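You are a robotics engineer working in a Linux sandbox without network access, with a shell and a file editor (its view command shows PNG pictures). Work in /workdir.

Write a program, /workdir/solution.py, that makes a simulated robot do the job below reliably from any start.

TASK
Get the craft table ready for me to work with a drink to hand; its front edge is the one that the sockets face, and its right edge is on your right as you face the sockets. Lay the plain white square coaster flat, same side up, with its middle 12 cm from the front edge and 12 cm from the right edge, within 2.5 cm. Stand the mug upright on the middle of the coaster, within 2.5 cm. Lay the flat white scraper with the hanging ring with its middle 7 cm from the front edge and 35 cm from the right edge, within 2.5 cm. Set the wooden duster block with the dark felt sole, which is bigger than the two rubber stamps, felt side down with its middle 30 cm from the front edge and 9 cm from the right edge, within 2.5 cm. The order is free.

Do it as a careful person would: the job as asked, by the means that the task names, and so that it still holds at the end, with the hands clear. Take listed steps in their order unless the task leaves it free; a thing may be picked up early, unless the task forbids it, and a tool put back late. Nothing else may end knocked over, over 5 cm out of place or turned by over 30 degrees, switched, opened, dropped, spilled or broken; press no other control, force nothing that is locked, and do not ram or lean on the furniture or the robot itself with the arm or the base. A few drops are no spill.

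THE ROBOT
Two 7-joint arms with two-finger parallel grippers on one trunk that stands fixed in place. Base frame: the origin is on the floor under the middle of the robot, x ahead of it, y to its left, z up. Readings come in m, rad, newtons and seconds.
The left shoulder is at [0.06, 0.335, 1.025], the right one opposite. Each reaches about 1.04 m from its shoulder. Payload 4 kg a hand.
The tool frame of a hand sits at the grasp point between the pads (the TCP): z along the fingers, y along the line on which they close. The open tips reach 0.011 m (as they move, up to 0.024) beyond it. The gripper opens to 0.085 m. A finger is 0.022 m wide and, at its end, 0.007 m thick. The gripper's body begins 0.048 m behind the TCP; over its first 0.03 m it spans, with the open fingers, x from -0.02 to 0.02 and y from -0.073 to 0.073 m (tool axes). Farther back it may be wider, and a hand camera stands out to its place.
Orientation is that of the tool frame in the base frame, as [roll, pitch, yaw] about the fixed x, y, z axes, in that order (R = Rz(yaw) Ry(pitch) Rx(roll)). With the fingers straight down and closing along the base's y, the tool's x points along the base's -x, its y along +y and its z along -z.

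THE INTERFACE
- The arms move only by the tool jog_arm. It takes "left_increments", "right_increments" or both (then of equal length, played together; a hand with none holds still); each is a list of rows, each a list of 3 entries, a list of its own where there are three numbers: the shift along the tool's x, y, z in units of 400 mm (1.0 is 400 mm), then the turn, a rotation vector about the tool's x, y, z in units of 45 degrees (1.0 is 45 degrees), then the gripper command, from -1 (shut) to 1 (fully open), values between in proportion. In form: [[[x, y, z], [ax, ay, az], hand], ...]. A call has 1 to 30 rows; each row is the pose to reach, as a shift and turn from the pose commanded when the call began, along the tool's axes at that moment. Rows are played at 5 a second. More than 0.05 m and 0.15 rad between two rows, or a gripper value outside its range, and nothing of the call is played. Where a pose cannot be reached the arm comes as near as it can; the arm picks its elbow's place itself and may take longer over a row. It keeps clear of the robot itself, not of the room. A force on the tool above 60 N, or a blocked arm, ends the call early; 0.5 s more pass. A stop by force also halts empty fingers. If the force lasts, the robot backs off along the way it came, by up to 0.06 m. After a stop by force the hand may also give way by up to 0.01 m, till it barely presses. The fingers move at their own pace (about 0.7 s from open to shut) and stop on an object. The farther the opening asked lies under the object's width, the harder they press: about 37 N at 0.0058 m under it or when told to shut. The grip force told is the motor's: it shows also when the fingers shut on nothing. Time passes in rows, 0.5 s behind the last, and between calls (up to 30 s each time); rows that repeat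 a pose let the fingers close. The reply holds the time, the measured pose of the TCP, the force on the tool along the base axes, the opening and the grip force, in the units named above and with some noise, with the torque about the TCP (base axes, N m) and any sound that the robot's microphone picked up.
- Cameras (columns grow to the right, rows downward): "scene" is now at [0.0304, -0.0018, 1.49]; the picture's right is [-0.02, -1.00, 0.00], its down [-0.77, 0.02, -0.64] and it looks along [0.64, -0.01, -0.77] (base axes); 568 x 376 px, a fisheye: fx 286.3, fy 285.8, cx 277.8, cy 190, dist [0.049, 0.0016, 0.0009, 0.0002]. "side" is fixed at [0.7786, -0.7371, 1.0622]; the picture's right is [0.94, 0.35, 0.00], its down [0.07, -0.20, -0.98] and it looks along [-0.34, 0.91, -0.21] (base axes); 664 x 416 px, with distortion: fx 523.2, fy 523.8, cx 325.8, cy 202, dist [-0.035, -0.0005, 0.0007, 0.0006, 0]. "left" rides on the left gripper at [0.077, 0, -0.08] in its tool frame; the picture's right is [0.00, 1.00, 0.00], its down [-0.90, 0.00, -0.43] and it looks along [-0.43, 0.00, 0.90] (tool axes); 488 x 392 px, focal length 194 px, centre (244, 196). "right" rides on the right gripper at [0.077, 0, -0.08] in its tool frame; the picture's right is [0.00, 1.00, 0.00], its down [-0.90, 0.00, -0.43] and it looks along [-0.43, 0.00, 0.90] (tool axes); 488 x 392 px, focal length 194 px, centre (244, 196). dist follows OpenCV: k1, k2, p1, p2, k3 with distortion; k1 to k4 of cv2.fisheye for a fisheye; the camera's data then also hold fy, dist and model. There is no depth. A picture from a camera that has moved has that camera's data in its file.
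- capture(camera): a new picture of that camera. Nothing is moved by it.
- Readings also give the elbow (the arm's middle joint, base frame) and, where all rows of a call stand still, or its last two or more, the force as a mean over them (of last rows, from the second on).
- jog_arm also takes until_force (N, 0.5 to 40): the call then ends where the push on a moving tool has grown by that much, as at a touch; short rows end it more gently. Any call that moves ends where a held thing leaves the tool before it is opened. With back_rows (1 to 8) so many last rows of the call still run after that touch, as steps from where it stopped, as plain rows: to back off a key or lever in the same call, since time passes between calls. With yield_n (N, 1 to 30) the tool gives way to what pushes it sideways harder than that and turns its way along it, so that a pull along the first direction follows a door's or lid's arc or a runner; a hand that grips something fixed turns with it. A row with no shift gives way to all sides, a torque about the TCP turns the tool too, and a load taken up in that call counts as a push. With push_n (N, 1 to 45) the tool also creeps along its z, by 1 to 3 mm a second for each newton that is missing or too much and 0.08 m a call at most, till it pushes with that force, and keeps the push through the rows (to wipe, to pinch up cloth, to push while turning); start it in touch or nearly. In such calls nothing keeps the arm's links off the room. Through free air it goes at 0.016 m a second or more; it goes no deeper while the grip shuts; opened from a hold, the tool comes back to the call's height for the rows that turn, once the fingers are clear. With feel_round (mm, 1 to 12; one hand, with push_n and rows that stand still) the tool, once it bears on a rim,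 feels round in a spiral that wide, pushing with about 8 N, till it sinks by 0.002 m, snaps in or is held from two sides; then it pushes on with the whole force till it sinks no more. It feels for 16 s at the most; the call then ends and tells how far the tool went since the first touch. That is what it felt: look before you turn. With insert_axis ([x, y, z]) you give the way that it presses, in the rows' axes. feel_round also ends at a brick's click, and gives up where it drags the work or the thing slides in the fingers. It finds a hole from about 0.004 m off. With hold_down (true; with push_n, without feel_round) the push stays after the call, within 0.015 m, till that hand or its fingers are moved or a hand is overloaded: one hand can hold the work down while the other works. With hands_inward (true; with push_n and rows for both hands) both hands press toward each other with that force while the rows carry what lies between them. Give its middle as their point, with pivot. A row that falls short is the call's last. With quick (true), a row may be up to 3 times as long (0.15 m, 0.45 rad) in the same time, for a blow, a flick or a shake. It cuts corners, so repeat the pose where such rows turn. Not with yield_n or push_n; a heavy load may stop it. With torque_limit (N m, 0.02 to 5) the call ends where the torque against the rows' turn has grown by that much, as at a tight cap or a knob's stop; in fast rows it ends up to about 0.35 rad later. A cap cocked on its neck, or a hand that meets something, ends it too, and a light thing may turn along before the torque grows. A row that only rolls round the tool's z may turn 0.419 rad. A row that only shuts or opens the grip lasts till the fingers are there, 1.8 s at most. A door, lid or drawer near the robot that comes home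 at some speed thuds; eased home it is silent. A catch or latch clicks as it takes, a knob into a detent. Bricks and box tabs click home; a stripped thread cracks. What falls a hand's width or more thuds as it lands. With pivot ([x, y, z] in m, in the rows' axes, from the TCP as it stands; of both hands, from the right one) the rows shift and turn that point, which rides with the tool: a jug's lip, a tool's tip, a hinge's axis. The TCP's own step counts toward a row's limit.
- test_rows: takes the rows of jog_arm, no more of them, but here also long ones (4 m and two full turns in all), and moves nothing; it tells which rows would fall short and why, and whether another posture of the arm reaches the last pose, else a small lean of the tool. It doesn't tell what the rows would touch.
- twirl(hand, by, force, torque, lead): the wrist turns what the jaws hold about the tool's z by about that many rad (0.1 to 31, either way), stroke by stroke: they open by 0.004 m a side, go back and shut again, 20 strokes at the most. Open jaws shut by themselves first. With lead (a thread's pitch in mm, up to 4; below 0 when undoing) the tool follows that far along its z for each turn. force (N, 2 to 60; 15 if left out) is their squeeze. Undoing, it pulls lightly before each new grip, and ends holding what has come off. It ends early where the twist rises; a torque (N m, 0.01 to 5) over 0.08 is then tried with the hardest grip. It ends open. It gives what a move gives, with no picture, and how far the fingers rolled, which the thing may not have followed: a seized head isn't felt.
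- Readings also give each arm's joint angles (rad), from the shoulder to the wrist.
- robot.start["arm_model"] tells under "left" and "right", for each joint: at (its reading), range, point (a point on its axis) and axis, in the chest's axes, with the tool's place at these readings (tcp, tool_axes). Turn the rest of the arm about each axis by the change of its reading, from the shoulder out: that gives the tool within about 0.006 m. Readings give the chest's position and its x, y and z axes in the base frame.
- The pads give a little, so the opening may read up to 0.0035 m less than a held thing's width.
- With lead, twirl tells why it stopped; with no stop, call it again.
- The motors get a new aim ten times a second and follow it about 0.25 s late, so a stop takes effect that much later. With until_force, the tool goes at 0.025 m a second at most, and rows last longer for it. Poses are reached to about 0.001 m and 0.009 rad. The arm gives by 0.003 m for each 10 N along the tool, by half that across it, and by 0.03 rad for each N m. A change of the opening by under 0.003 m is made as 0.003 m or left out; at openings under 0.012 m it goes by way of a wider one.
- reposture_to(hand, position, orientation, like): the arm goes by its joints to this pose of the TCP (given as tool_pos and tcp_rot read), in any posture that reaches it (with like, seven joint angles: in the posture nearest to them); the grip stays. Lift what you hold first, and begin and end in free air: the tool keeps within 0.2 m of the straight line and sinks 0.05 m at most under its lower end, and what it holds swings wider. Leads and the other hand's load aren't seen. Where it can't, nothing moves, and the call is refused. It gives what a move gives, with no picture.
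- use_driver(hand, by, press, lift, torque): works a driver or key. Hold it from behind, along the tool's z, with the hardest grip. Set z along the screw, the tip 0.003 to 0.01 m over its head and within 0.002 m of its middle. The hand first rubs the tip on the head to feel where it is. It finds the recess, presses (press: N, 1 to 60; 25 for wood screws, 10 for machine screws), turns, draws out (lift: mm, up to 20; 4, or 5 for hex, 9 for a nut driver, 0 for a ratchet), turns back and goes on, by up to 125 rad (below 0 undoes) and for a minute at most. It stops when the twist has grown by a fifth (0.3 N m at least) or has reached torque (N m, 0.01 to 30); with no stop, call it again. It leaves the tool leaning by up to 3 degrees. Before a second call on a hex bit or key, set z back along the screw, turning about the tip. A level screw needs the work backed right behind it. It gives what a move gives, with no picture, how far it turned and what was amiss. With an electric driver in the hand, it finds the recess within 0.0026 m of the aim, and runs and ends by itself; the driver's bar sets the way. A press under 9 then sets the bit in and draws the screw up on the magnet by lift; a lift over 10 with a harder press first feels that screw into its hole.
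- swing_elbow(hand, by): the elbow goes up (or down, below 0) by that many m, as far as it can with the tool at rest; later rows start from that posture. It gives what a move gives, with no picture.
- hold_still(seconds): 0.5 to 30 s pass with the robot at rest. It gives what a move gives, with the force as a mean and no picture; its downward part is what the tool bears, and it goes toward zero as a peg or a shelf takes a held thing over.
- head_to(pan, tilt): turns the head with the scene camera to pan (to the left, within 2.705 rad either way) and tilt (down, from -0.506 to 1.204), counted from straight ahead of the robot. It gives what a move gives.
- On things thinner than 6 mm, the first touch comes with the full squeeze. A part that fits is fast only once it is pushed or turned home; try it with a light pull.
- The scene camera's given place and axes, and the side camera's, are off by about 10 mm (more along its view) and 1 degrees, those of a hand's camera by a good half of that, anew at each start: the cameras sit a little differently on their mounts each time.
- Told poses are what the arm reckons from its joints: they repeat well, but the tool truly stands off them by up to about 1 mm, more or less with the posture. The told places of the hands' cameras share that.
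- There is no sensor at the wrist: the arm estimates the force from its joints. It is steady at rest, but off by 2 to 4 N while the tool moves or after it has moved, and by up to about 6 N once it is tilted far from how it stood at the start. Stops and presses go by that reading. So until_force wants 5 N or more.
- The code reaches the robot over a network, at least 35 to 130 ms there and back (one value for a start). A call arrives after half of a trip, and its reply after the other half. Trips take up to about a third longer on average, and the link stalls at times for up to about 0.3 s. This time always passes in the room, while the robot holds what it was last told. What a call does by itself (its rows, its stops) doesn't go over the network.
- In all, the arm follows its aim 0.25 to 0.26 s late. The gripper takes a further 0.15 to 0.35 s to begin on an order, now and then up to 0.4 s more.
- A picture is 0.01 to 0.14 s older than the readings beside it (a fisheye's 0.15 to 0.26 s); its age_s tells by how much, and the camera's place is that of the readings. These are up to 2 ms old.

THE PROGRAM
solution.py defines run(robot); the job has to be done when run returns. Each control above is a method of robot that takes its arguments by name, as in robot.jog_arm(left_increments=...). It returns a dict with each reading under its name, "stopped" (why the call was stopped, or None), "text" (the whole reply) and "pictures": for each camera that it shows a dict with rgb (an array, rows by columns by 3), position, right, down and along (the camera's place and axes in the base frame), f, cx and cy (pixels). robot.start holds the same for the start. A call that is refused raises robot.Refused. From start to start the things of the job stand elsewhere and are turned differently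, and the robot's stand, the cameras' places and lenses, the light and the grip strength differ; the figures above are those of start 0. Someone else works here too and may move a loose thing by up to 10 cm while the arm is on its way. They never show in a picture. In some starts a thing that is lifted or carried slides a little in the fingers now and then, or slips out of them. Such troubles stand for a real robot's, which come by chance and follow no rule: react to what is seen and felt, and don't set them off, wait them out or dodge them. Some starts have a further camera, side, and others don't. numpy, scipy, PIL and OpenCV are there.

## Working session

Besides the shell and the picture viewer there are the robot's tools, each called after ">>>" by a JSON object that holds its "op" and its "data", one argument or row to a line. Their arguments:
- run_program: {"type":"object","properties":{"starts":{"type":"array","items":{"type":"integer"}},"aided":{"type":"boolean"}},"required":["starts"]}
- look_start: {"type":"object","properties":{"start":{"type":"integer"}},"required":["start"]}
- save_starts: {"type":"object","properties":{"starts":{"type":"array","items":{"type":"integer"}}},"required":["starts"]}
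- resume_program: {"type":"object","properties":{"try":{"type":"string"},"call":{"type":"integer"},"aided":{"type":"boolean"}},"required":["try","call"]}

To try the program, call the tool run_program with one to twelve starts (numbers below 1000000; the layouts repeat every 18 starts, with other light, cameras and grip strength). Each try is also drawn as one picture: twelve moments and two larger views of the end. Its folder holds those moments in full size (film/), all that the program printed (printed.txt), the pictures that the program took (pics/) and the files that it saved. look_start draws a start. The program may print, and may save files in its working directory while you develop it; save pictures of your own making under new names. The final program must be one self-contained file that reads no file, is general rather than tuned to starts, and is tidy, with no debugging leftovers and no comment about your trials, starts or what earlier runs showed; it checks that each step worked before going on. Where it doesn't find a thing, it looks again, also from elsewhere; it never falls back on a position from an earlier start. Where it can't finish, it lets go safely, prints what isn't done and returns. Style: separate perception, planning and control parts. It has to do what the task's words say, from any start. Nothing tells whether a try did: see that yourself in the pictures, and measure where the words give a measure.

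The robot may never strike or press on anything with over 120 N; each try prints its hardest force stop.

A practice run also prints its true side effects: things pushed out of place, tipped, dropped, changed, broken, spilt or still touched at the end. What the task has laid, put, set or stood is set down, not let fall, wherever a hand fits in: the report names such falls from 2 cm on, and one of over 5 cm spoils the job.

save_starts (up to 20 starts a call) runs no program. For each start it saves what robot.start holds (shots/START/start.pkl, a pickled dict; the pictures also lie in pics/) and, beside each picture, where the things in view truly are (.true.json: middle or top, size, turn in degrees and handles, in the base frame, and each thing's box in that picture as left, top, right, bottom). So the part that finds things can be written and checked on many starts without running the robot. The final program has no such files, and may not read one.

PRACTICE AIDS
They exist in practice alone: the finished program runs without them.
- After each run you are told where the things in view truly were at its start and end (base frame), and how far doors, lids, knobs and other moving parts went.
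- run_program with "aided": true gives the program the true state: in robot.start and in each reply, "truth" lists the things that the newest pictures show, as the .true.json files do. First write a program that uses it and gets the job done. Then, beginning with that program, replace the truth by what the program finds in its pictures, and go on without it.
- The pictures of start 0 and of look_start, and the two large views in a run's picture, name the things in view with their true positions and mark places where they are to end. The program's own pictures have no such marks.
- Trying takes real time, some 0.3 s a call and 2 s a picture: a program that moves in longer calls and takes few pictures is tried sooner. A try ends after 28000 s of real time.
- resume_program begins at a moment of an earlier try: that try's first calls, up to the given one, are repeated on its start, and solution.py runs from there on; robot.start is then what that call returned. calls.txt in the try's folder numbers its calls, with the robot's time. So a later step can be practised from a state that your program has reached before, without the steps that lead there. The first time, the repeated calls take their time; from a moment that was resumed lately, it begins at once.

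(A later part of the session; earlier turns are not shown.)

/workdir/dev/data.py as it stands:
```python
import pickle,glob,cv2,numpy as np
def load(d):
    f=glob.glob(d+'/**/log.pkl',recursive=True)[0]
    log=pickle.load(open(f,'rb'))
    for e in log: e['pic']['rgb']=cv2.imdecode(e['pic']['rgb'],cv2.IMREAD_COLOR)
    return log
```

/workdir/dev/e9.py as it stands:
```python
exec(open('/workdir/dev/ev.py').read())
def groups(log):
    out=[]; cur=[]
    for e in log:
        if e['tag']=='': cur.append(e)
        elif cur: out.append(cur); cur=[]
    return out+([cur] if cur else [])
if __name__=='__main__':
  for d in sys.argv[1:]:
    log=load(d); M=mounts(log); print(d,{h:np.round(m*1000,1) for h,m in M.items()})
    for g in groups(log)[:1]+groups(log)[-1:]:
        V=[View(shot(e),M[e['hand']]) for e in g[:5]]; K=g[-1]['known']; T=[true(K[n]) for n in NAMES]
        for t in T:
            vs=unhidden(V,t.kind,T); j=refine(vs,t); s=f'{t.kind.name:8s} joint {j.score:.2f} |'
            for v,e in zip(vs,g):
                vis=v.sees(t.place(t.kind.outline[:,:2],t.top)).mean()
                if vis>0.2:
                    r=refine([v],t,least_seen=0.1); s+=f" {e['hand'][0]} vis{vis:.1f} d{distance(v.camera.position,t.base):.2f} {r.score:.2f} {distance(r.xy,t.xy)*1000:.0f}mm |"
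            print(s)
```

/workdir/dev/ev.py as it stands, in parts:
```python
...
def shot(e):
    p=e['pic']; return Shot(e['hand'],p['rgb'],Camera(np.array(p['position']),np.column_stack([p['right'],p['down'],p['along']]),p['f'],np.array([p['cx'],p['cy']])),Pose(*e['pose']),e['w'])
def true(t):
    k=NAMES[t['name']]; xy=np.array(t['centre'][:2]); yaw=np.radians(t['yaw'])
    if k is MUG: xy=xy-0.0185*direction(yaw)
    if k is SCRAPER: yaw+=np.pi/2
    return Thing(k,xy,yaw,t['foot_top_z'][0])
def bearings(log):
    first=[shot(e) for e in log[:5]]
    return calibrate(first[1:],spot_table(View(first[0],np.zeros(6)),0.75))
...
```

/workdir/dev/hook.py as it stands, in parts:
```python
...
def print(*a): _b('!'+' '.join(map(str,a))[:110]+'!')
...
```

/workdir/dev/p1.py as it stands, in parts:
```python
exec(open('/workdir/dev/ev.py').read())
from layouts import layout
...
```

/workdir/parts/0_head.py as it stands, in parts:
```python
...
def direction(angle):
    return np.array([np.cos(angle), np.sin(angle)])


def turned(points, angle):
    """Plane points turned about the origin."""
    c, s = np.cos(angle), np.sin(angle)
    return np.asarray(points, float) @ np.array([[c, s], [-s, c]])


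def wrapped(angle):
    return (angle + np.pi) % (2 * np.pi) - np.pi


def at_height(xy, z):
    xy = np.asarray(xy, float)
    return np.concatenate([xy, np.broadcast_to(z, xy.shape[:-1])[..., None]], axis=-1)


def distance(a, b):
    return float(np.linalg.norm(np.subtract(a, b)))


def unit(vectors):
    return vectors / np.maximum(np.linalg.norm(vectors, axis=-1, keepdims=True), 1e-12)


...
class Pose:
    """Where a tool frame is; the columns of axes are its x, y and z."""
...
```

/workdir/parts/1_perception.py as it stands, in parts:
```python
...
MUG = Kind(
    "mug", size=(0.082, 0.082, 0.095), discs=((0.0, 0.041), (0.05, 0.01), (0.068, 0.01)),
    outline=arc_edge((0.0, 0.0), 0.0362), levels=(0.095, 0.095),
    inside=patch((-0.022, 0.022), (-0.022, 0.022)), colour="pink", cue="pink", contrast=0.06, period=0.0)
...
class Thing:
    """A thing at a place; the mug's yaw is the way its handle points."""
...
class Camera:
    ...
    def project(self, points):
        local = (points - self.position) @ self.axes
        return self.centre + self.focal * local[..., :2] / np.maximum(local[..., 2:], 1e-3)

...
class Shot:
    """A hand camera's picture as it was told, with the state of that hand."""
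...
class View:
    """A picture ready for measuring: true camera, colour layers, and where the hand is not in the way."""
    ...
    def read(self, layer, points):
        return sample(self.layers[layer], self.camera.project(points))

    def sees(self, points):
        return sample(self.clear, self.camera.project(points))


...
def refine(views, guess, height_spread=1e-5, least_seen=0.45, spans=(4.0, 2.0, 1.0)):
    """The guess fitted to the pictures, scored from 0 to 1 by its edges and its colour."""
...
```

>>> {"op": "run_program", "data": {
  "starts": [47,52,27,28,30,31,32,33],
  "aided": true
}}

```text
start 47: the program ran to its end; ended at 237 s after 128 calls; force stops 0; side effects: none; picture: runs/009_start47/film.png
truly, at the start (base frame, m): blank coaster middle [0.579, 0.493, 0.744], turned -111.0 degrees; craft table top top [0.87, 0.41, 0.74], turned -90.0 degrees; printed mug middle [0.506, -0.036, 0.787], turned -90.0 degrees; scraper middle [0.681, -0.122, 0.744], turned -93.0 degrees; felt duster block middle [0.765, -0.085, 0.756], turned -1.0 degrees; kraft gift box middle [0.76, 0.23, 0.755], turned -87.0 degrees; rubber stamp middle [0.76, 0.37, 0.754], turned -84.0 degrees; embossing folder with copper foil middle [0.765, 0.04, 0.744], turned -90.0 degrees; rubber stamp middle [0.765, 0.45, 0.754], turned -83.0 degrees
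truly, at the end (base frame, m): blank coaster middle [0.57, -0.235, 0.744], turned -102.0 degrees; craft table top top [0.87, 0.41, 0.74], turned -90.0 degrees; printed mug middle [0.574, -0.246, 0.795], turned -84.0 degrees; scraper middle [0.522, -0.001, 0.744], turned -94.0 degrees; felt duster block middle [0.751, -0.26, 0.756], turned 0.0 degrees; sealing wax block middle [0.75, 0.585, 0.746], turned -90.0 degrees; sealing wax block middle [0.76, 0.545, 0.746], turned -65.0 degrees; rubber stamp middle [0.765, 0.45, 0.754], turned -83.0 degrees; powdered gift tag middle [0.76, 0.649, 0.743], turned -85.0 degrees
truly, parts that move: embossing press crank turns from 0 (shut) to 1130 (open) degrees: 0 at the start, 0 to 0 on the way, 0 at the end; embossing press pressure knob turns from 0 (shut) to 120 (open) degrees: 0 at the start, 0 to 0 on the way, 0 at the end; embossing press roller yoke slides from 0 (shut) to 4 (open) mm: -0 at the start, -0 to -0 on the way, -0 at the end; embossing press pressure roller turns from 0 (shut) to 360 (open) degrees: 0 at the start, 0 to 0 on the way, 0 at the end; sealing wax pot power switch turns from -12 (shut) to 12 (open) degrees: -12 at the start, -12 to -12 on the way, -12 at the end; embossing heat tool power switch turns from -12 (shut) to 12 (open) degrees: -12 at the start, -12 to -12 on the way, -12 at the end; embossing press bed slides from 0 (shut) to 235 (open) mm: 0 at the start, 0 to 0 on the way, 0 at the end
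z2.4 <m:0.91/2mm/0 d:0.94/0mm/1 c:0.98/1mm/0 s:0.82/2mm/1> dR mL cL cR mR sR <m:0.91/0mm/3 d:0.95/0mm/-0 c:0.76/1mm/0 s:0.86/3mm/-0> !The coaster, the mug, the scraper and the duster are in place.! ERR c5 s2 d1 m12 axis8 t236.7 pics40

start 52: the program ran to its end; ended at 239 s after 144 calls; force stops 0; side effects: none; picture: runs/009_start52/film.png
truly, at the start (base frame, m): blank coaster middle [0.478, 0.494, 0.744], turned 33.0 degrees; craft table top top [0.82, 0.41, 0.74], turned -90.0 degrees; printed mug middle [0.531, 0.136, 0.787], turned -90.0 degrees; scraper middle [0.631, -0.122, 0.744], turned -93.0 degrees; felt duster block middle [0.715, -0.085, 0.756], turned -1.0 degrees; kraft gift box middle [0.71, 0.23, 0.755], turned -87.0 degrees; embossing folder with copper foil middle [0.715, 0.04, 0.744], turned -90.0 degrees; rubber stamp middle [0.71, 0.37, 0.754], turned -84.0 degrees; embossing press crank middle [0.878, -0.085, 0.863], turned to 0.0 degrees (shut 0.0, open 1130.0); rubber stamp middle [0.715, 0.45, 0.754], turned -83.0 degrees; open blue ink pad middle [0.83, 0.21, 0.747], turned -90.0 degrees; open red ink pad middle [0.83, 0.33, 0.747], turned -90.0 degrees; sealing wax block middle [0.71, 0.545, 0.746], turned -65.0 degrees
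truly, at the end (base frame, m): blank coaster middle [0.523, -0.227, 0.744], turned 41.0 degrees; craft table top top [0.82, 0.41, 0.74], turned -90.0 degrees; printed mug middle [0.522, -0.24, 0.795], turned -88.0 degrees; scraper middle [0.469, -0.001, 0.744], turned -94.0 degrees; felt duster block middle [0.701, -0.261, 0.756], turned -2.0 degrees; sealing wax block middle [0.7, 0.585, 0.746], turned -90.0 degrees; sealing wax block middle [0.71, 0.545, 0.746], turned -65.0 degrees; rubber stamp middle [0.715, 0.45, 0.754], turned -83.0 degrees; powdered gift tag middle [0.71, 0.649, 0.743], turned -85.0 degrees; rubber stamp middle [0.71, 0.37, 0.754], turned -84.0 degrees; backing disc middle [0.705, 0.72, 0.742], turned -90.0 degrees
truly, parts that move: embossing press crank turns from 0 (shut) to 1130 (open) degrees: 0 at the start, 0 to 0 on the way, 0 at the end; embossing press pressure knob turns from 0 (shut) to 120 (open) degrees: 0 at the start, 0 to 0 on the way, 0 at the end; embossing press roller yoke slides from 0 (shut) to 4 (open) mm: -0 at the start, -0 to -0 on the way, -0 at the end; embossing press pressure roller turns from 0 (shut) to 360 (open) degrees: 0 at the start, 0 to 0 on the way, 0 at the end; sealing wax pot power switch turns from -12 (shut) to 12 (open) degrees: -12 at the start, -12 to -12 on the way, -12 at the end; embossing heat tool power switch turns from -12 (shut) to 12 (open) degrees: -12 at the start, -12 to -12 on the way, -12 at the end; embossing press bed slides from 0 (shut) to 235 (open) mm: 0 at the start, 0 to 0 on the way, 0 at the end
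z1.2 <m:0.99/1mm/0 d:0.99/1mm/1 c:0.97/1mm/-1 s:0.95/1mm/0> dR [track d:0.99/7mm/1 moved 64] dR [track d:0.99/1mm/-1 moved 28] dR mL mL cL cR sR mR <m:0.94/0mm/1 d:0.98/0mm/-0 c:0.80/1mm/0 s:0.96/2mm/0> !The coaster, the mug, the scraper and the duster are in place.! ERR c4 s1 d1 m13 axis6 t239.1 pics45

start 27: the program ran to its end; ended at 213 s after 116 calls; force stops 0; side effects: none; picture: runs/009_start27/film.png
truly, at the start (base frame, m): blank coaster middle [0.505, 0.443, 0.744], turned -144.0 degrees; craft table top top [0.87, 0.36, 0.74], turned -90.0 degrees; printed mug middle [0.665, 0.309, 0.787], turned -90.0 degrees; scraper middle [0.681, -0.172, 0.744], turned -93.0 degrees; felt duster block middle [0.765, -0.135, 0.756], turned -1.0 degrees; kraft gift box middle [0.76, 0.18, 0.755], turned -87.0 degrees; rubber stamp middle [0.76, 0.32, 0.754], turned -84.0 degrees; embossing folder with copper foil middle [0.765, -0.01, 0.744], turned -90.0 degrees; rubber stamp middle [0.765, 0.4, 0.754], turned -83.0 degrees; embossing press crank middle [0.928, -0.135, 0.863], turned to 0.0 degrees (shut 0.0, open 1130.0); open blue ink pad middle [0.88, 0.16, 0.747], turned -90.0 degrees; open red ink pad middle [0.88, 0.28, 0.747], turned -90.0 degrees
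truly, at the end (base frame, m): blank coaster middle [0.569, -0.28, 0.744], turned 163.0 degrees; craft table top top [0.87, 0.36, 0.74], turned -90.0 degrees; printed mug middle [0.566, -0.29, 0.795], turned -109.0 degrees; scraper middle [0.521, -0.05, 0.744], turned -93.0 degrees; felt duster block middle [0.752, -0.31, 0.756], turned 0.0 degrees; sealing wax block middle [0.75, 0.535, 0.746], turned -90.0 degrees; powdered gift tag middle [0.76, 0.599, 0.743], turned -85.0 degrees
truly, parts that move: embossing press crank turns from 0 (shut) to 1130 (open) degrees: 0 at the start, 0 to 0 on the way, 0 at the end; sealing wax pot power switch turns from -12 (shut) to 12 (open) degrees: -12 at the start, -12 to -12 on the way, -12 at the end; embossing heat tool power switch turns from -12 (shut) to 12 (open) degrees: -12 at the start, -12 to -12 on the way, -12 at the end; embossing press bed slides from 0 (shut) to 235 (open) mm: 0 at the start, 0 to 0 on the way, 0 at the end
z0.9 <m:0.98/1mm/0 d:0.98/1mm/0 c:0.98/2mm/-0 s:0.93/1mm/0> dR cL cR sR mL <m:0.91/0mm/1 d:0.98/1mm/-0 c:0.78/1mm/-0 s:0.94/1mm/-0> !The coaster, the mug, the scraper and the duster are in place.! ERR c1 s1 d2 m10 axis8 t212.6 pics36

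start 28: the program ran to its end; ended at 246 s after 138 calls; force stops 0; side effects: none; picture: runs/009_start28/film.png
truly, at the start (base frame, m): blank coaster middle [0.579, 0.521, 0.744], turned -147.0 degrees; craft table top top [0.82, 0.46, 0.74], turned -90.0 degrees; printed mug middle [0.494, 0.211, 0.787], turned -90.0 degrees; scraper middle [0.631, -0.072, 0.744], turned -93.0 degrees; felt duster block middle [0.715, -0.035, 0.756], turned -1.0 degrees; rubber stamp middle [0.71, 0.42, 0.754], turned -84.0 degrees; kraft gift box middle [0.71, 0.28, 0.755], turned -87.0 degrees; rubber stamp middle [0.715, 0.5, 0.754], turned -83.0 degrees; embossing folder with copper foil middle [0.715, 0.09, 0.744], turned -90.0 degrees; embossing press crank middle [0.878, -0.035, 0.863], turned to 0.0 degrees (shut 0.0, open 1130.0); sealing wax block middle [0.71, 0.595, 0.746], turned -65.0 degrees; open red ink pad middle [0.83, 0.38, 0.747], turned -90.0 degrees; open blue ink pad middle [0.83, 0.26, 0.747], turned -90.0 degrees; sealing wax block middle [0.7, 0.635, 0.746], turned -90.0 degrees; powdered gift tag middle [0.71, 0.699, 0.743], turned -85.0 degrees
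truly, at the end (base frame, m): blank coaster middle [0.519, -0.182, 0.744], turned -176.0 degrees; craft table top top [0.82, 0.46, 0.74], turned -90.0 degrees; printed mug middle [0.519, -0.194, 0.795], turned -79.0 degrees; scraper middle [0.47, 0.049, 0.744], turned -93.0 degrees; felt duster block middle [0.701, -0.21, 0.756], turned 0.0 degrees; rubber stamp middle [0.715, 0.5, 0.754], turned -83.0 degrees; sealing wax block middle [0.71, 0.595, 0.746], turned -65.0 degrees; sealing wax block middle [0.7, 0.635, 0.746], turned -90.0 degrees; rubber stamp middle [0.71, 0.42, 0.754], turned -84.0 degrees; powdered gift tag middle [0.71, 0.699, 0.743], turned -85.0 degrees
truly, parts that move: embossing press crank turns from 0 (shut) to 1130 (open) degrees: 0 at the start, 0 to 0 on the way, 0 at the end; embossing press pressure knob turns from 0 (shut) to 120 (open) degrees: 0 at the start, 0 to 0 on the way, 0 at the end; embossing press roller yoke slides from 0 (shut) to 4 (open) mm: -0 at the start, -0 to -0 on the way, -0 at the end; sealing wax pot power switch turns from -12 (shut) to 12 (open) degrees: -12 at the start, -12 to -12 on the way, -12 at the end; embossing press pressure roller turns from 0 (shut) to 360 (open) degrees: 0 at the start, 0 to 0 on the way, 0 at the end; embossing press bed slides from 0 (shut) to 235 (open) mm: 0 at the start, 0 to 0 on the way, 0 at the end
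z-0.5 <m:0.93/1mm/0 d:0.92/1mm/0 c:0.96/1mm/0 s:0.93/0mm/0> dR mL mL cL cR sL mL <m:0.90/1mm/1 d:0.98/1mm/-0 c:0.81/1mm/0 s:0.94/1mm/-0> !The coaster, the mug, the scraper and the duster are in place.! ERR c2 s1 d1 m12 axis7 t245.7 pics43

start 30: the program ran to its end; ended at 216 s after 124 calls; force stops 0; side effects: none; picture: runs/009_start30/film.png
truly, at the start (base frame, m): blank coaster middle [0.603, 0.236, 0.744], turned -125.0 degrees; craft table top top [0.87, 0.36, 0.74], turned -90.0 degrees; printed mug middle [0.55, -0.042, 0.787], turned -90.0 degrees; scraper middle [0.681, -0.172, 0.744], turned -93.0 degrees; felt duster block middle [0.765, -0.135, 0.756], turned -1.0 degrees; kraft gift box middle [0.76, 0.18, 0.755], turned -87.0 degrees; rubber stamp middle [0.76, 0.32, 0.754], turned -84.0 degrees; rubber stamp middle [0.765, 0.4, 0.754], turned -83.0 degrees; embossing folder with copper foil middle [0.765, -0.01, 0.744], turned -90.0 degrees
truly, at the end (base frame, m): blank coaster middle [0.568, -0.275, 0.744], turned -128.0 degrees; craft table top top [0.87, 0.36, 0.74], turned -90.0 degrees; printed mug middle [0.57, -0.288, 0.795], turned -90.0 degrees; scraper middle [0.52, -0.05, 0.744], turned -93.0 degrees; felt duster block middle [0.751, -0.31, 0.756], turned -1.0 degrees; sealing wax block middle [0.75, 0.535, 0.746], turned -90.0 degrees; sealing wax block middle [0.76, 0.495, 0.746], turned -65.0 degrees; powdered gift tag middle [0.76, 0.599, 0.743], turned -85.0 degrees; backing disc middle [0.755, 0.67, 0.742], turned -90.0 degrees
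truly, parts that move: embossing press crank turns from 0 (shut) to 1130 (open) degrees: 0 at the start, 0 to 0 on the way, 0 at the end; embossing press pressure knob turns from 0 (shut) to 120 (open) degrees: 0 at the start, 0 to 0 on the way, 0 at the end; embossing press roller yoke slides from 0 (shut) to 4 (open) mm: -0 at the start, -0 to -0 on the way, -0 at the end; embossing press pressure roller turns from 0 (shut) to 360 (open) degrees: 0 at the start, 0 to 0 on the way, 0 at the end; sealing wax pot power switch turns from -12 (shut) to 12 (open) degrees: -12 at the start, -12 to -12 on the way, -12 at the end; embossing heat tool power switch turns from -12 (shut) to 12 (open) degrees: -12 at the start, -12 to -12 on the way, -12 at the end; embossing press bed slides from 0 (shut) to 235 (open) mm: 0 at the start, 0 to 0 on the way, 0 at the end
z1.0 <m:0.98/1mm/0 d:0.99/1mm/0 c:0.97/1mm/0 s:0.93/1mm/0> dR mL cL cR mR sR <m:0.91/1mm/3 d:0.98/0mm/0 c:0.74/1mm/-0 s:0.94/1mm/0> !The coaster, the mug, the scraper and the duster are in place.! ERR c5 s0 d1 m13 axis6 t216.1 pics39

start 31: the program ran to its end; ended at 233 s after 136 calls; force stops 0; side effects: none; picture: runs/009_start31/film.png
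truly, at the start (base frame, m): blank coaster middle [0.603, 0.286, 0.744], turned 106.0 degrees; craft table top top [0.92, 0.36, 0.74], turned -90.0 degrees; printed mug middle [0.627, 0.094, 0.787], turned -90.0 degrees; scraper middle [0.731, -0.172, 0.744], turned -93.0 degrees; felt duster block middle [0.815, -0.135, 0.756], turned -1.0 degrees; kraft gift box middle [0.81, 0.18, 0.755], turned -87.0 degrees; rubber stamp middle [0.81, 0.32, 0.754], turned -84.0 degrees; embossing folder with copper foil middle [0.815, -0.01, 0.744], turned -90.0 degrees; rubber stamp middle [0.815, 0.4, 0.754], turned -83.0 degrees; embossing press crank middle [0.978, -0.135, 0.863], turned to 0.0 degrees (shut 0.0, open 1130.0)
truly, at the end (base frame, m): blank coaster middle [0.614, -0.274, 0.744], turned 158.0 degrees; craft table top top [0.92, 0.36, 0.74], turned -90.0 degrees; printed mug middle [0.615, -0.284, 0.795], turned -89.0 degrees; scraper middle [0.57, -0.05, 0.744], turned -93.0 degrees; felt duster block middle [0.801, -0.31, 0.756], turned -1.0 degrees
truly, parts that move: embossing press crank turns from 0 (shut) to 1130 (open) degrees: 0 at the start, 0 to 0 on the way, 0 at the end; embossing press pressure knob turns from 0 (shut) to 120 (open) degrees: 0 at the start, 0 to 0 on the way, 0 at the end; embossing press roller yoke slides from 0 (shut) to 4 (open) mm: -0 at the start, -0 to -0 on the way, -0 at the end; embossing press pressure roller turns from 0 (shut) to 360 (open) degrees: 0 at the start, 0 to 0 on the way, 0 at the end; sealing wax pot power switch turns from -12 (shut) to 12 (open) degrees: -12 at the start, -12 to -12 on the way, -12 at the end; embossing press bed slides from 0 (shut) to 235 (open) mm: 0 at the start, 0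 to 0 on the way, 0 at the end
z0.6 <m:0.96/0mm/0 d:0.98/1mm/0 c:0.98/2mm/0 s:0.95/1mm/0> dR [track d:0.99/5mm/0 moved 67] dR mL cL cR sR mR <m:0.93/1mm/2 d:0.97/0mm/-0 c:0.84/1mm/-0 s:0.94/2mm/0> !The coaster, the mug, the scraper and the duster are in place.! ERR c8 s0 d1 m10 axis9 t233.2 pics43

start 32: the program ran to its end; ended at 224 s after 133 calls; force stops 0; side effects: none; picture: runs/009_start32/film.png
truly, at the start (base frame, m): blank coaster middle [0.656, 0.405, 0.744], turned 113.0 degrees; craft table top top [0.92, 0.41, 0.74], turned -90.0 degrees; printed mug middle [0.64, 0.227, 0.787], turned -90.0 degrees; scraper middle [0.731, -0.122, 0.744], turned -93.0 degrees; felt duster block middle [0.815, -0.085, 0.756], turned -1.0 degrees; embossing folder with copper foil middle [0.815, 0.04, 0.744], turned -90.0 degrees; kraft gift box middle [0.81, 0.23, 0.755], turned -87.0 degrees
truly, at the end (base frame, m): blank coaster middle [0.62, -0.229, 0.744], turned 121.0 degrees; craft table top top [0.92, 0.41, 0.74], turned -90.0 degrees; printed mug middle [0.611, -0.239, 0.795], turned -112.0 degrees; scraper middle [0.571, -0.001, 0.744], turned -93.0 degrees; felt duster block middle [0.801, -0.261, 0.756], turned -1.0 degrees
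truly, parts that move: embossing press crank turns from 0 (shut) to 1130 (open) degrees: 0 at the start, 0 to 0 on the way, 0 at the end; embossing press roller yoke slides from 0 (shut) to 4 (open) mm: -0 at the start, -0 to -0 on the way, -0 at the end; embossing press pressure roller turns from 0 (shut) to 360 (open) degrees: 0 at the start, 0 to 0 on the way, 0 at the end; sealing wax pot power switch turns from -12 (shut) to 12 (open) degrees: -12 at the start, -12 to -12 on the way, -12 at the end; embossing heat tool power switch turns from -12 (shut) to 12 (open) degrees: -12 at the start, -12 to -12 on the way, -12 at the end; embossing press bed slides from 0 (shut) to 235 (open) mm: 0 at the start, 0 to 0 on the way, 0 at the end
z0.7 <m:0.94/1mm/24 d:0.94/1mm/1 c:0.97/2mm/-1 s:0.85/1mm/0> dR mL cL cR sR mR mR <m:0.90/1mm/1 d:0.98/1mm/0 c:0.79/1mm/-0 s:0.93/1mm/0> !The coaster, the mug, the scraper and the duster are in place.! ERR c1 s1 d1 m13 axis7 t223.8 pics42

start 33: the program ran to its end; ended at 221 s after 128 calls; force stops 0; side effects: none; picture: runs/009_start33/film.png
truly, at the start (base frame, m): blank coaster middle [0.589, 0.472, 0.744], turned 47.0 degrees; craft table top top [0.92, 0.36, 0.74], turned -90.0 degrees; printed mug middle [0.582, -0.095, 0.787], turned -90.0 degrees; scraper middle [0.731, -0.172, 0.744], turned -93.0 degrees; felt duster block middle [0.815, -0.135, 0.756], turned -1.0 degrees; kraft gift box middle [0.81, 0.18, 0.755], turned -87.0 degrees; rubber stamp middle [0.81, 0.32, 0.754], turned -84.0 degrees
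truly, at the end (base frame, m): blank coaster middle [0.619, -0.281, 0.744], turned 42.0 degrees; craft table top top [0.92, 0.36, 0.74], turned -90.0 degrees; printed mug middle [0.619, -0.292, 0.795], turned -91.0 degrees; scraper middle [0.571, -0.05, 0.744], turned -94.0 degrees; felt duster block middle [0.801, -0.31, 0.756], turned 0.0 degrees
truly, parts that move: embossing press crank turns from 0 (shut) to 1130 (open) degrees: 0 at the start, 0 to 0 on the way, 0 at the end; embossing press pressure knob turns from 0 (shut) to 120 (open) degrees: 0 at the start, 0 to 0 on the way, 0 at the end; embossing press roller yoke slides from 0 (shut) to 4 (open) mm: -0 at the start, -0 to -0 on the way, -0 at the end; embossing press pressure roller turns from 0 (shut) to 360 (open) degrees: 0 at the start, 0 to 0 on the way, 0 at the end; sealing wax pot power switch turns from -12 (shut) to 12 (open) degrees: -12 at the start, -12 to -12 on the way, -12 at the end; embossing heat tool power switch turns from -12 (shut) to 12 (open) degrees: -12 at the start, -12 to -12 on the way, -12 at the end; embossing press bed slides from 0 (shut) to 235 (open) mm: 0 at the start, 0 to 0 on the way, 0 at the end
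z-0.0 <m:0.99/1mm/0 d:0.99/2mm/0 c:0.97/1mm/-0 s:0.95/0mm/0> dR mR cL cR mR sR <m:0.92/1mm/1 d:0.98/1mm/-0 c:0.78/1mm/0 s:0.94/1mm/0> !The coaster, the mug, the scraper and the duster are in place.! ERR c1 s1 d1 m11 axis8 t221.3 pics40
```

```bash
cd /workdir; for s in 28 52 32; do echo == $s; grep -v "^  " runs/009_start$s/trace.txt | grep -A4 "MOVE mug" | cut -c1-120 | head -24; done; echo; grep -h "^sag" runs/00[89]*/trace.txt | awk '{print $NF}' | sort -n | tail -5;  grep -h "^still" runs/00[89]*/trace.txt | awk '{print $3}' | sort | awk -F'[:/]' '{if(!($1 in m))m[$1]=$2} END{for(k in m)print k,m[k]}'; grep -h "^track" runs/00[89]*/trace.txt | awk '{print $2}' | sort | awk -F'[:/]' '{if(!($1 in m))m[$1]=$2} END{for(k in m)print k,m[k]}'
```

```text
== 28
MOVE mug left h-15 l22 t0 [0.093 0.53 ] -> [0.23 0.42]
track m:0.88/1mm/15 moved 1
track m:0.86/1mm/18 moved 0
MOVE mug left h-15 l22 t0 [0.094 0.531] -> [0.23 0.42]
track m:0.85/1mm/15 moved 0
track m:0.89/1mm/21 moved 0
still True m:0.97/1mm/21 moved 0
sag [  2.   -6.3 -24.1] true [  7.1   4.  -23.5] tilt 9
--
MOVE mug left h-30 l32 t0 [0.234 0.42 ] -> [0.115 0.125]
track m:0.96/1mm/15 moved 0
track m:0.84/1mm/15 moved 0
still True m:0.74/1mm/15 moved 1
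sag [-0.8  2.2  2. ] true [-0.7  0.1  0.5] tilt 1
== 52
MOVE mug left h-15 l32 t0 [0.13  0.505] -> [0.23 0.42]
track m:0.97/0mm/0 moved 1
track m:0.97/0mm/18 moved 0
MOVE mug left h-15 l32 t0 [0.13  0.505] -> [0.23 0.42]
track m:0.98/0mm/12 moved 0
track m:0.97/0mm/18 moved 0
still True m:0.99/0mm/18 moved 0
sag [0.7 1.4 1.1] true [ 1.1  0.9 -2.2] tilt 0
--
MOVE mug right h30 l32 t0 [0.231 0.42 ] -> [0.122 0.131]
track m:0.98/1mm/0 moved 1
track m:0.77/1mm/0 moved 0
still True m:0.76/1mm/0 moved 0
sag [1.  0.5 1.2] true [ 1.3 -0.  -1.2] tilt 1
== 32
MOVE mug left h-15 l32 t0 [0.139 0.598] -> [0.23 0.48]
track m:0.93/1mm/15 moved 0
track m:0.92/1mm/18 moved 0
still True m:0.95/1mm/18 moved 0
sag [0.2 0.9 2.3] true [ 0.1 -0.8 -0.7] tilt 1
--
MOVE mug right h45 l32 t-23 [0.23 0.48] -> [0.12  0.129]
track m:0.96/0mm/33 moved 1
MOVE mug right h45 l32 t-23 [0.23  0.478] -> [0.116 0.128]
track m:0.97/0mm/33 moved 0
track m:0.84/1mm/33 moved 0
still True m:0.74/0mm/33 moved 1
sag [0.3 1.5 0.9] true [ 1.2  1.7 -1.7] tilt 1

4
5
5
5
9
m 0.65
c 0.94
d 0.84
s 0.83
m 0.75
c 0.97
d 0.99
s 0.89
```

View /workdir/runs/009_start52/film.png

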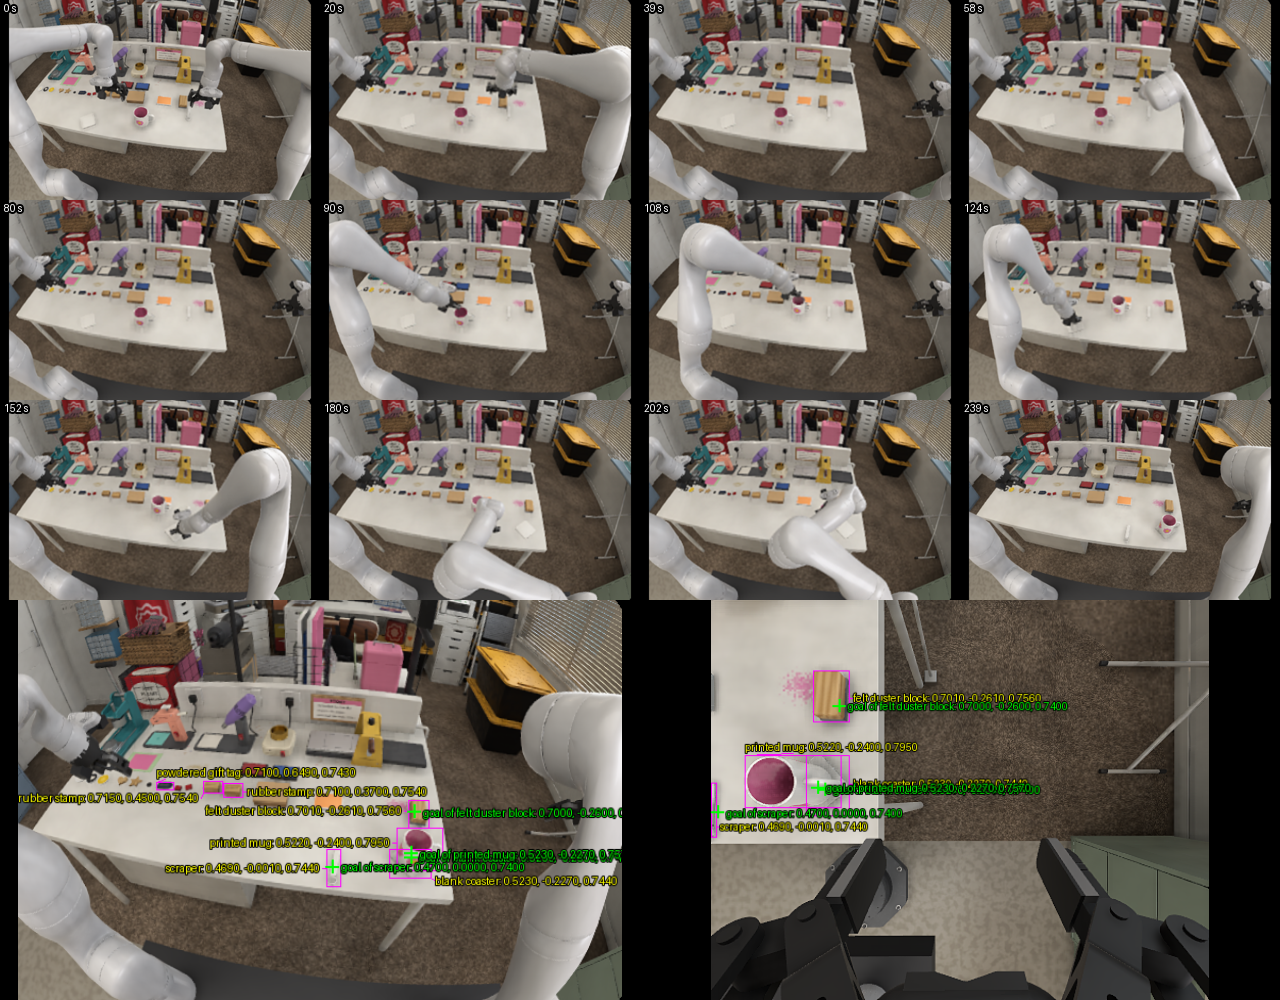

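```bash
cd /workdir; grep -A28 "MOVE mug left h-15 l22 t0 \[0.094" runs/009_start28/trace.txt | cut -c1-150; grep -h "^sag" runs/00[789]*/trace.txt | awk '{print}' | python3 -c "
import sys,re
for l in sys.stdin:
    v=[float(x) for x in re.findall(r'-?\d+\.?\d*',l)]
    if abs(v[2])>6 or v[-1]>3: print(l.strip())
"; cat dev/ev.py; head -30 dev/e10.py
```

```text
MOVE mug left h-15 l22 t0 [0.094 0.531] -> [0.23 0.42]
  38 t81.1 l n5 [0.4879, 0.2705, 0.9196] w0.0352 g0.0 F[-0.2, -1.0, -0.2] [] 
track m:0.85/1mm/15 moved 0
  40 t82.5 l n3 [0.5048, 0.2639, 0.8762] w0.0352 g0.1 F[-1.4, -0.4, -0.9] [] 
track m:0.89/1mm/21 moved 0
  42 t83.8 l n3 [0.5024, 0.2665, 0.8774] w0.0352 g0.1 F[-0.7, -1.2, -0.4] [] 
  43 t87.5 l n15 [0.5024, 0.2667, 0.8319] w0.0352 g0.1 F[-0.3, -0.2, -1.2] ['until_force'] 
still True m:0.97/1mm/21 moved 0
  45 t89.3 l n2 [0.5023, 0.2667, 0.8321] w0.0078 g44.3 F[-1.0, -0.6, -0.9] [] 
  46 t90.5 l n3 [0.5027, 0.2671, 0.8495] w0.0089 g7.3 F[-0.6, 0.3, -2.9] [] 
sag [  2.   -6.3 -24.1] true [  7.1   4.  -23.5] tilt 9
  48 t92.4 l n6 [0.5266, 0.2428, 0.8704] w0.0067 g44.2 F[-0.4, -0.1, -3.2] [] 
sag [ 3.   3.1 15.3] true [ 6.7  2.8 13.5] tilt 3
  50 t96.2 l n15 [0.6344, 0.1598, 0.8561] w0.0067 g43.9 F[-0.9, -1.8, -4.6] [] 
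sag [1.1 1.1 0.9] true [ 4.4  0.7 -0.5] tilt 3
  52 t97.3 l n2 [0.6322, 0.158, 0.8563] w0.0067 g44.0 F[-0.8, -1.2, -4.5] [] 
  53 t99.3 l n10 [0.6324, 0.158, 0.8397] w0.0067 g44.0 F[-1.2, -0.6, -4.3] ['until_force'] stopped in row 7 (left hand): the force on the tool changed
  54 t101.0 l n2 [0.6327, 0.1581, 0.8398] w0.0355 g0.1 F[-1.4, -0.5, -2.4] [] 
  55 t102.6 l n5 [0.6319, 0.1575, 0.8769] w0.0355 g0.1 F[-0.6, -1.2, -0.4] [] 
  56 t104.2 l n3 [0.6216, 0.1595, 0.9195] w0.0851 g0.2 F[-0.5, -0.2, -1.0] [] 
track m:0.95/1mm/15 moved 4
MOVE coaster left h0 l15 t0 [0.179 0.823] -> [0.08  0.475]
  59 t108.9 l n15 [0.5474, 0.5218, 0.9188] w0.0 g31.7 F[-0.4, -0.6, -0.5] [] 
track c:0.97/1mm/0 moved 1
  61 t111.0 l n6 [0.5835, 0.5218, 0.7899] w0.0 g32.2 F[-0.2, -0.4, 0.0] [] 
track c:0.98/1mm/0 moved 0
  63 t112.3 l n2 [0.5825, 0.5209, 0.79] w0.0 g31.9 F[-0.7, -0.5, -0.7] [] 
  64 t114.4 l n11 [0.5826, 0.5211, 0.7737] w0.0 g32.6 F[-1.1, -1.0, 0.9] ['until_force'] stopped in row 7 (left hand): the force on the tool changed b
still True c:0.98/1mm/0 moved 0
sag [-0.1 -3.  -7.7] true [  3.3  -4.4 -12. ] tilt 6
sag [  2.8  -2.1 -13.5] true [  1.6  -0.4 -19.1] tilt 4
sag [  0.6  -2.1 -11.2] true [  3.5  -1.5 -11.2] tilt 3
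sag [ 2.  -1.7 -2.1] true [ 4.9 -0.5 -5.2] tilt 5
sag [ 0.4 -0.1 -1.8] true [ 2.5  2.1 -3.2] tilt 5
sag [-1.7  0.6 -0.1] true [ 1.2  3.4 -2.2] tilt 5
sag [ 2.4 -1.3 -2.7] true [ 3.4  1.4 -6.7] tilt 4
sag [ 0.3 -0.1 -0.3] true [ 1.9  1.6 -4.7] tilt 4
sag [-0.7  1.6  0.4] true [-0.1  4.  -3.7] tilt 4
sag [  2.   -6.3 -24.1] true [  7.1   4.  -23.5] tilt 9
sag [ 3.   3.1 15.3] true [ 6.7  2.8 13.5] tilt 3
import sys,time,glob; sys.path.insert(0,'/workdir/dev')
from data import *
exec(open('/workdir/dev/prog.py').read())
np.set_printoptions(precision=1,suppress=True,linewidth=200)
NAMES={'blank coaster':COASTER,'scraper':SCRAPER,'felt duster block':DUSTER,'printed mug':MUG}
def shot(e):
    p=e['pic']; return Shot(e['hand'],p['rgb'],Camera(np.array(p['position']),np.column_stack([p['right'],p['down'],p['along']]),p['f'],np.array([p['cx'],p['cy']])),Pose(*e['pose']),e['w'])
def true(t):
    k=NAMES[t['name']]; xy=np.array(t['centre'][:2]); yaw=np.radians(t['yaw'])
    if k is MUG: xy=xy-0.0185*direction(yaw)
    if k is SCRAPER: yaw+=np.pi/2
    return Thing(k,xy,yaw,t['foot_top_z'][0])
def bearings(log):
    first=[shot(e) for e in log[:5]]
    return calibrate(first[1:],spot_table(View(first[0],np.zeros(6)),0.75))
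def mounts(log): return bearings(log)[1]
__name__='x'; exec(open('/workdir/dev/e9.py').read())
import collections
R=collections.defaultdict(list)
def allfound(views,kind,foot,centre,extent,hint):
    yaws=np.arange(0.0,kind.period,np.radians(5)) if kind.period else [0.0]
    F=[refine(views,g) for g in candidates(views,kind,foot,centre,extent,yaws)+([hint] if hint else [])]
    return [replace(t,score=t.score*felt_score(views,t)) for t in F] if kind is DUSTER else F
def note(key,F,t,T,name):
    good=[f for f in F if distance(f.xy,t.xy)<0.012]; bad=[f for f in F if distance(f.xy,t.xy)>=0.012]
    R[key,t.kind.name,'true'].append((-round(max([f.score for f in good]+[0]),2),name))
    if bad: b=max(bad,key=lambda f:f.score); R[key,t.kind.name,'false'].append((round(b.score,2),name,np.round(T.measures(b.xy)*100).astype(int).tolist()))
for d in sys.argv[1:]:
    log=load(d); G=groups(log); first=G[0][:5]; name=d.split('start')[-1]
    T,M=bearings(log)
    X=np.array(log[-1]['known']['craft table top']['top'][:2])-[0.42,0.76]; R['table',].append((round(abs(T.height-0.74)*1000,1),name,np.round((T.corner-X)*1000).tolist(),round(np.degrees(T.yaw),2)))
    def truths(e): return [replace(t,foot=t.foot+T.height-0.74) for t in (true(e['known'][n]) for n in NAMES if n in e['known'])]
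    for gi,g in enumerate(G):
        g=g[:5]; V=[View(shot(e),M[e['hand']]) for e in g]; TT=truths(g[-1])
        for t in TT: note('survey' if gi==0 else 'later',allfound(unhidden(V,t.kind,TT),t.kind,t.foot,T.spot((0.24,0.6)),(0.24,0.6),t if gi else None),t,T,name)
    for e in log:
        if e['tag'] in('track','still'):
            TT=truths(e); t=next(t for t in TT if t.kind.name==e['kind']); v=unhidden([View(shot(e),M[e['hand']])],t.kind,TT)
            ex=Thing(t.kind,*e['expected'])
            if e['tag']=='track': note('track',allfound(v,t.kind,t.foot,ex.xy,(0.13,0.13),ex),t,T,f"{name}:{e['n']}")
            else:
                note('still',[refine(v,ex,least_seen=0.25)],t,T,name)
                off=[replace(t,xy=t.xy+r*direction(a)) for r in(0.015,0.04) for a in range(6)]
                R['still',t.kind.name,'false'].append((round(max([f.score for f,o in ((refine(v,o,least_seen=0.25),o) for o in off) if distance(f.xy,o.xy)<0.006]+[0]),2),name))
import pickle; pickle.dump(dict(R),open(f'r{len(sys.argv)%2}{sys.argv[1][-1]}.pkl','wb'))
```

```bash
cd /workdir/dev; cat > h1.py <<'E'
__name__='x'; exec(open('/workdir/dev/ev.py').read())
import pickle
D=[]
for d in sorted(glob.glob('../runs/00[6789]_*')):
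    log=load(d); T,M=bearings(log)
    for i,e in enumerate(log):
        if 'printed mug' not in e['truth'] and 'printed mug' not in e['known']: continue
        if (e['tag']=='track' and e['kind']=='mug'):
            t=true(e['known']['printed mug']); t=replace(t,foot=t.foot+T.height-0.74)
            D.append((d[-11:]+f":{e['n']}",[(shot(e),M[e['hand']])],t,'printed mug' in e['truth']))
    t=true(log[4]['known']['printed mug']); t=replace(t,foot=t.foot+T.height-0.74)
    D.append((d[-11:]+':survey',[(shot(e),M[e['hand']]) for e in log[:5]],t,True))
pickle.dump([(n,[(dict(hand=s.hand,rgb=s.rgb,cam=(s.camera.position,s.camera.axes,s.camera.focal,s.camera.centre),tool=(s.tool.position,s.tool.axes),w=s.opening),m) for s,m in S],(t.xy,t.yaw,t.foot),f) for n,S,t,f in D],open('handles.pkl','wb'))
print(len(D))
E
python3 h1.py; cat > h2.py <<'E'
__name__='x'; exec(open('/workdir/dev/ev.py').read())
import pickle
D=[(n,[View(Shot(s['hand'],s['rgb'],Camera(*s['cam']),Pose(*s['tool']),s['w']),m) for s,m in S],[s['rgb'] for s,m in S],Thing(MUG,*t),f) for n,S,t,f in pickle.load(open('handles.pkl','rb'))]
D=[(n,V,I,refine(V,t),t) for n,V,I,t,f in D if f]
def stats(fn):
    E=np.array([np.degrees(wrapped(fn(V,m)-t.yaw)) for n,V,I,m,t in D]); S=np.array(['survey' in d[0] for d in D])
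    print('track',np.percentile(abs(E[~S]),[50,75,90,97,100]),'survey',np.percentile(abs(E[S]),[50,75,90,100])); return E
def show(E,k=12):
    ims=[]
    for i in np.argsort(-abs(E))[:k]:
        n,V,I,m,t=D[i]; j=int(np.argmin([distance(v.camera.position[:2],m.xy) for v in V])); v=V[j]
        c=v.camera.project(at_height(m.xy,m.top-0.02)); r=v.camera.focal*0.1/distance(v.camera.position,at_height(m.xy,m.top-0.02)); s=150/r
        im=cv2.warpAffine(I[j][...,::-1].copy(),np.array([[s,0,150-s*c[0]],[0,s,150-s*c[1]]]),(300,300),flags=cv2.INTER_CUBIC)
        for a,col in((t.yaw,(0,200,0)),(t.yaw+np.radians(E[i]),(0,0,255))):
            p=(v.camera.project(at_height(m.xy+0.08*direction(a),m.foot+0.077))-c)*s+150; cv2.circle(im,tuple(p.astype(int)),3,col,-1)
        cv2.putText(im,n+f' {E[i]:.0f}',(3,12),0,0.4,(255,0,0)); ims.append(im)
    cv2.imwrite('t.png',np.vstack([np.hstack(ims[k:k+4]) for k in range(0,len(ims),4)]))
if sys.argv[0].endswith('h2.py'): show(stats(handle_direction))
E
python3 h2.py
```

```text
175
track [ 15.   46.  129.2 142.2 162. ] survey [ 0.  0.  3. 24.]
```

View /workdir/dev/t.png

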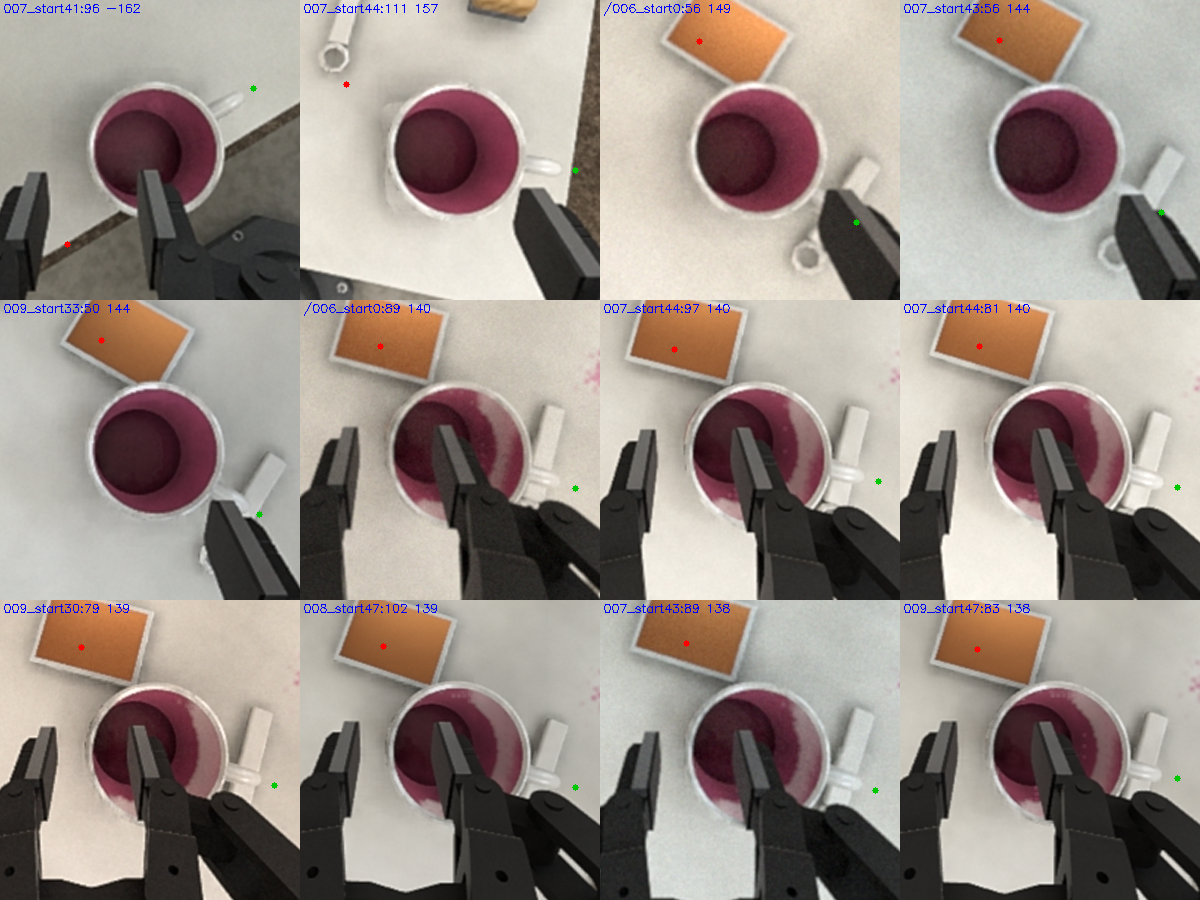

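```bash
cd /workdir/dev; cat > h3.py <<'E'
__name__='x'; exec(open('/workdir/dev/h2.py').read())
sides=np.arange(-0.012,0.0121,0.001); P=[]
for n,V,I,m,t in D:
    for v in V:
        pts=at_height(m.xy+np.array([[turned((r,s),t.yaw) for r in np.arange(0.048,0.067,0.003)] for s in sides]),m.foot+0.077)
        if v.sees(pts).min()>0.9 and unit(v.camera.position-at_height(m.xy,m.top))[2]>0.85:
            p=v.read('light',pts).mean(axis=1); P.append((distance(v.camera.position,at_height(m.xy,m.top)),p-np.median(p)))
P.sort(key=lambda p:p[0]); print(len(P))
for d,p in P[::5]: print(f'{d:.2f}',' '.join(f'{int(round(x*100)):3d}' for x in p))
E
python3 h3.py
```

```text
111
0.15   3   3   2   2   2   2   0  -3  -1   4   7   5   3   4   3  -2  -7 -14 -25 -32 -29 -22 -15  -9  -4
0.15   5   5   5   5   4   4   1  -3   0   3   4   1   0   1  -1  -7 -12 -16 -23 -24 -21 -15  -7  -1   1
0.15   2   1   1   1   1   0  -2  -3   0   5   7   5   4   5   4  -1  -6 -12 -19 -21 -16 -10  -4   0   1
0.16  -5  -3  -6  -9 -11 -14  -8   2   7  11  15  17  15  15  16  13   7   1  -2  -3  -2  -2  -1   0   1
0.16   1   0   0   0   0   0  -1   0   3   7   9   7   5   4   2  -3  -9 -17 -24 -24 -16  -7  -2  -1  -1
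0.17   5   5   5   4   4   4   2  -1  -1   2   5   5   3   2   0  -4  -8 -13 -20 -27 -27 -23 -17 -11  -5
0.19   0   0   0   1   1   0  -1   2   8  12  11   8   7   6   2  -4 -10 -16 -21 -21 -16  -9  -4  -3  -3
0.19   0   0   0   0   0   0  -1  -3  -3   0   5   6   5   4   4   2  -3  -8 -10  -7  -4  -4  -4  -5  -6
0.19   0   0   0   0   0  -1  -2  -3  -2   3   8  11  10  10   9   7   2  -3  -4  -2  -1   0   0   0   0
0.19  -4  -4  -5  -5  -5  -5  -1   7  15  22  26  26  24  24  23  20  15   9   3   0  -1  -2  -2  -1   0
0.19   2   2   2   2   2   2  -1  -3  -2   2   7   8   6   4   3  -1  -6  -7  -4  -1   0   0   0   0  -1
0.19   1   1   1   1   1   0  -2  -3  -2   3   7   8   6   5   5   2  -4  -8  -7  -4  -3  -4  -3  -3  -3
0.19   2   2   2   1  -1  -3  -3  -3   0   4   7   7   5   5   5   1  -4  -4  -1   0   0   0   0   0   0
0.20   2   1   1   1   1   0  -2  -5  -3   2   6   6   4   4   4   0  -5  -7  -5  -3  -2  -2  -3  -3  -3
0.20   0   1   1   1   1   0  -4  -7  -5   0   5   6   4   5   6   3  -2  -4  -2   0   0   0  -1  -1  -2
0.20  -4  -4  -3  -4  -4  -3   0   5  10  14  17  18  18  17  16  13   8   3   0  -3  -6  -7  -7  -8  -9
0.20   0   0   0   0   0   0  -2  -3  -1   3   7   8   7   6   4   1  -3  -7  -8  -7  -6  -5  -6  -6  -6
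0.20   4   4   4   4   3   2   0  -2  -2   1   5   7   6   4   3   0  -4  -6  -5  -3  -1  -1  -1  -1  -1
0.21  -5  -5  -5  -5  -4  -1   3   6   8  11  14  17  17  16  16  15  11   6   0  -5  -8  -9 -10 -10 -10
0.21  -2  -2  -3  -4  -4  -1   3   7   9  11  15  19  19  19  18  17  13   7   0  -6  -9 -10 -10  -9  -9
0.24   3   3   3   4   3   2   1  -1   1   3   5   4   3   0  -4  -8 -12 -14 -15 -16 -17 -20 -23 -27 -30
0.27   3   4   4   3   2   0   0   2   4   5   4   2   0  -4  -9 -14 -16 -15 -13 -11 -10 -10 -10 -10 -11
0.40  -9  -9  -8  -7  -6  -4   0   4   9  14  18  21  22  23  22  20  16  10   3  -3  -8 -11 -13 -14 -14
```

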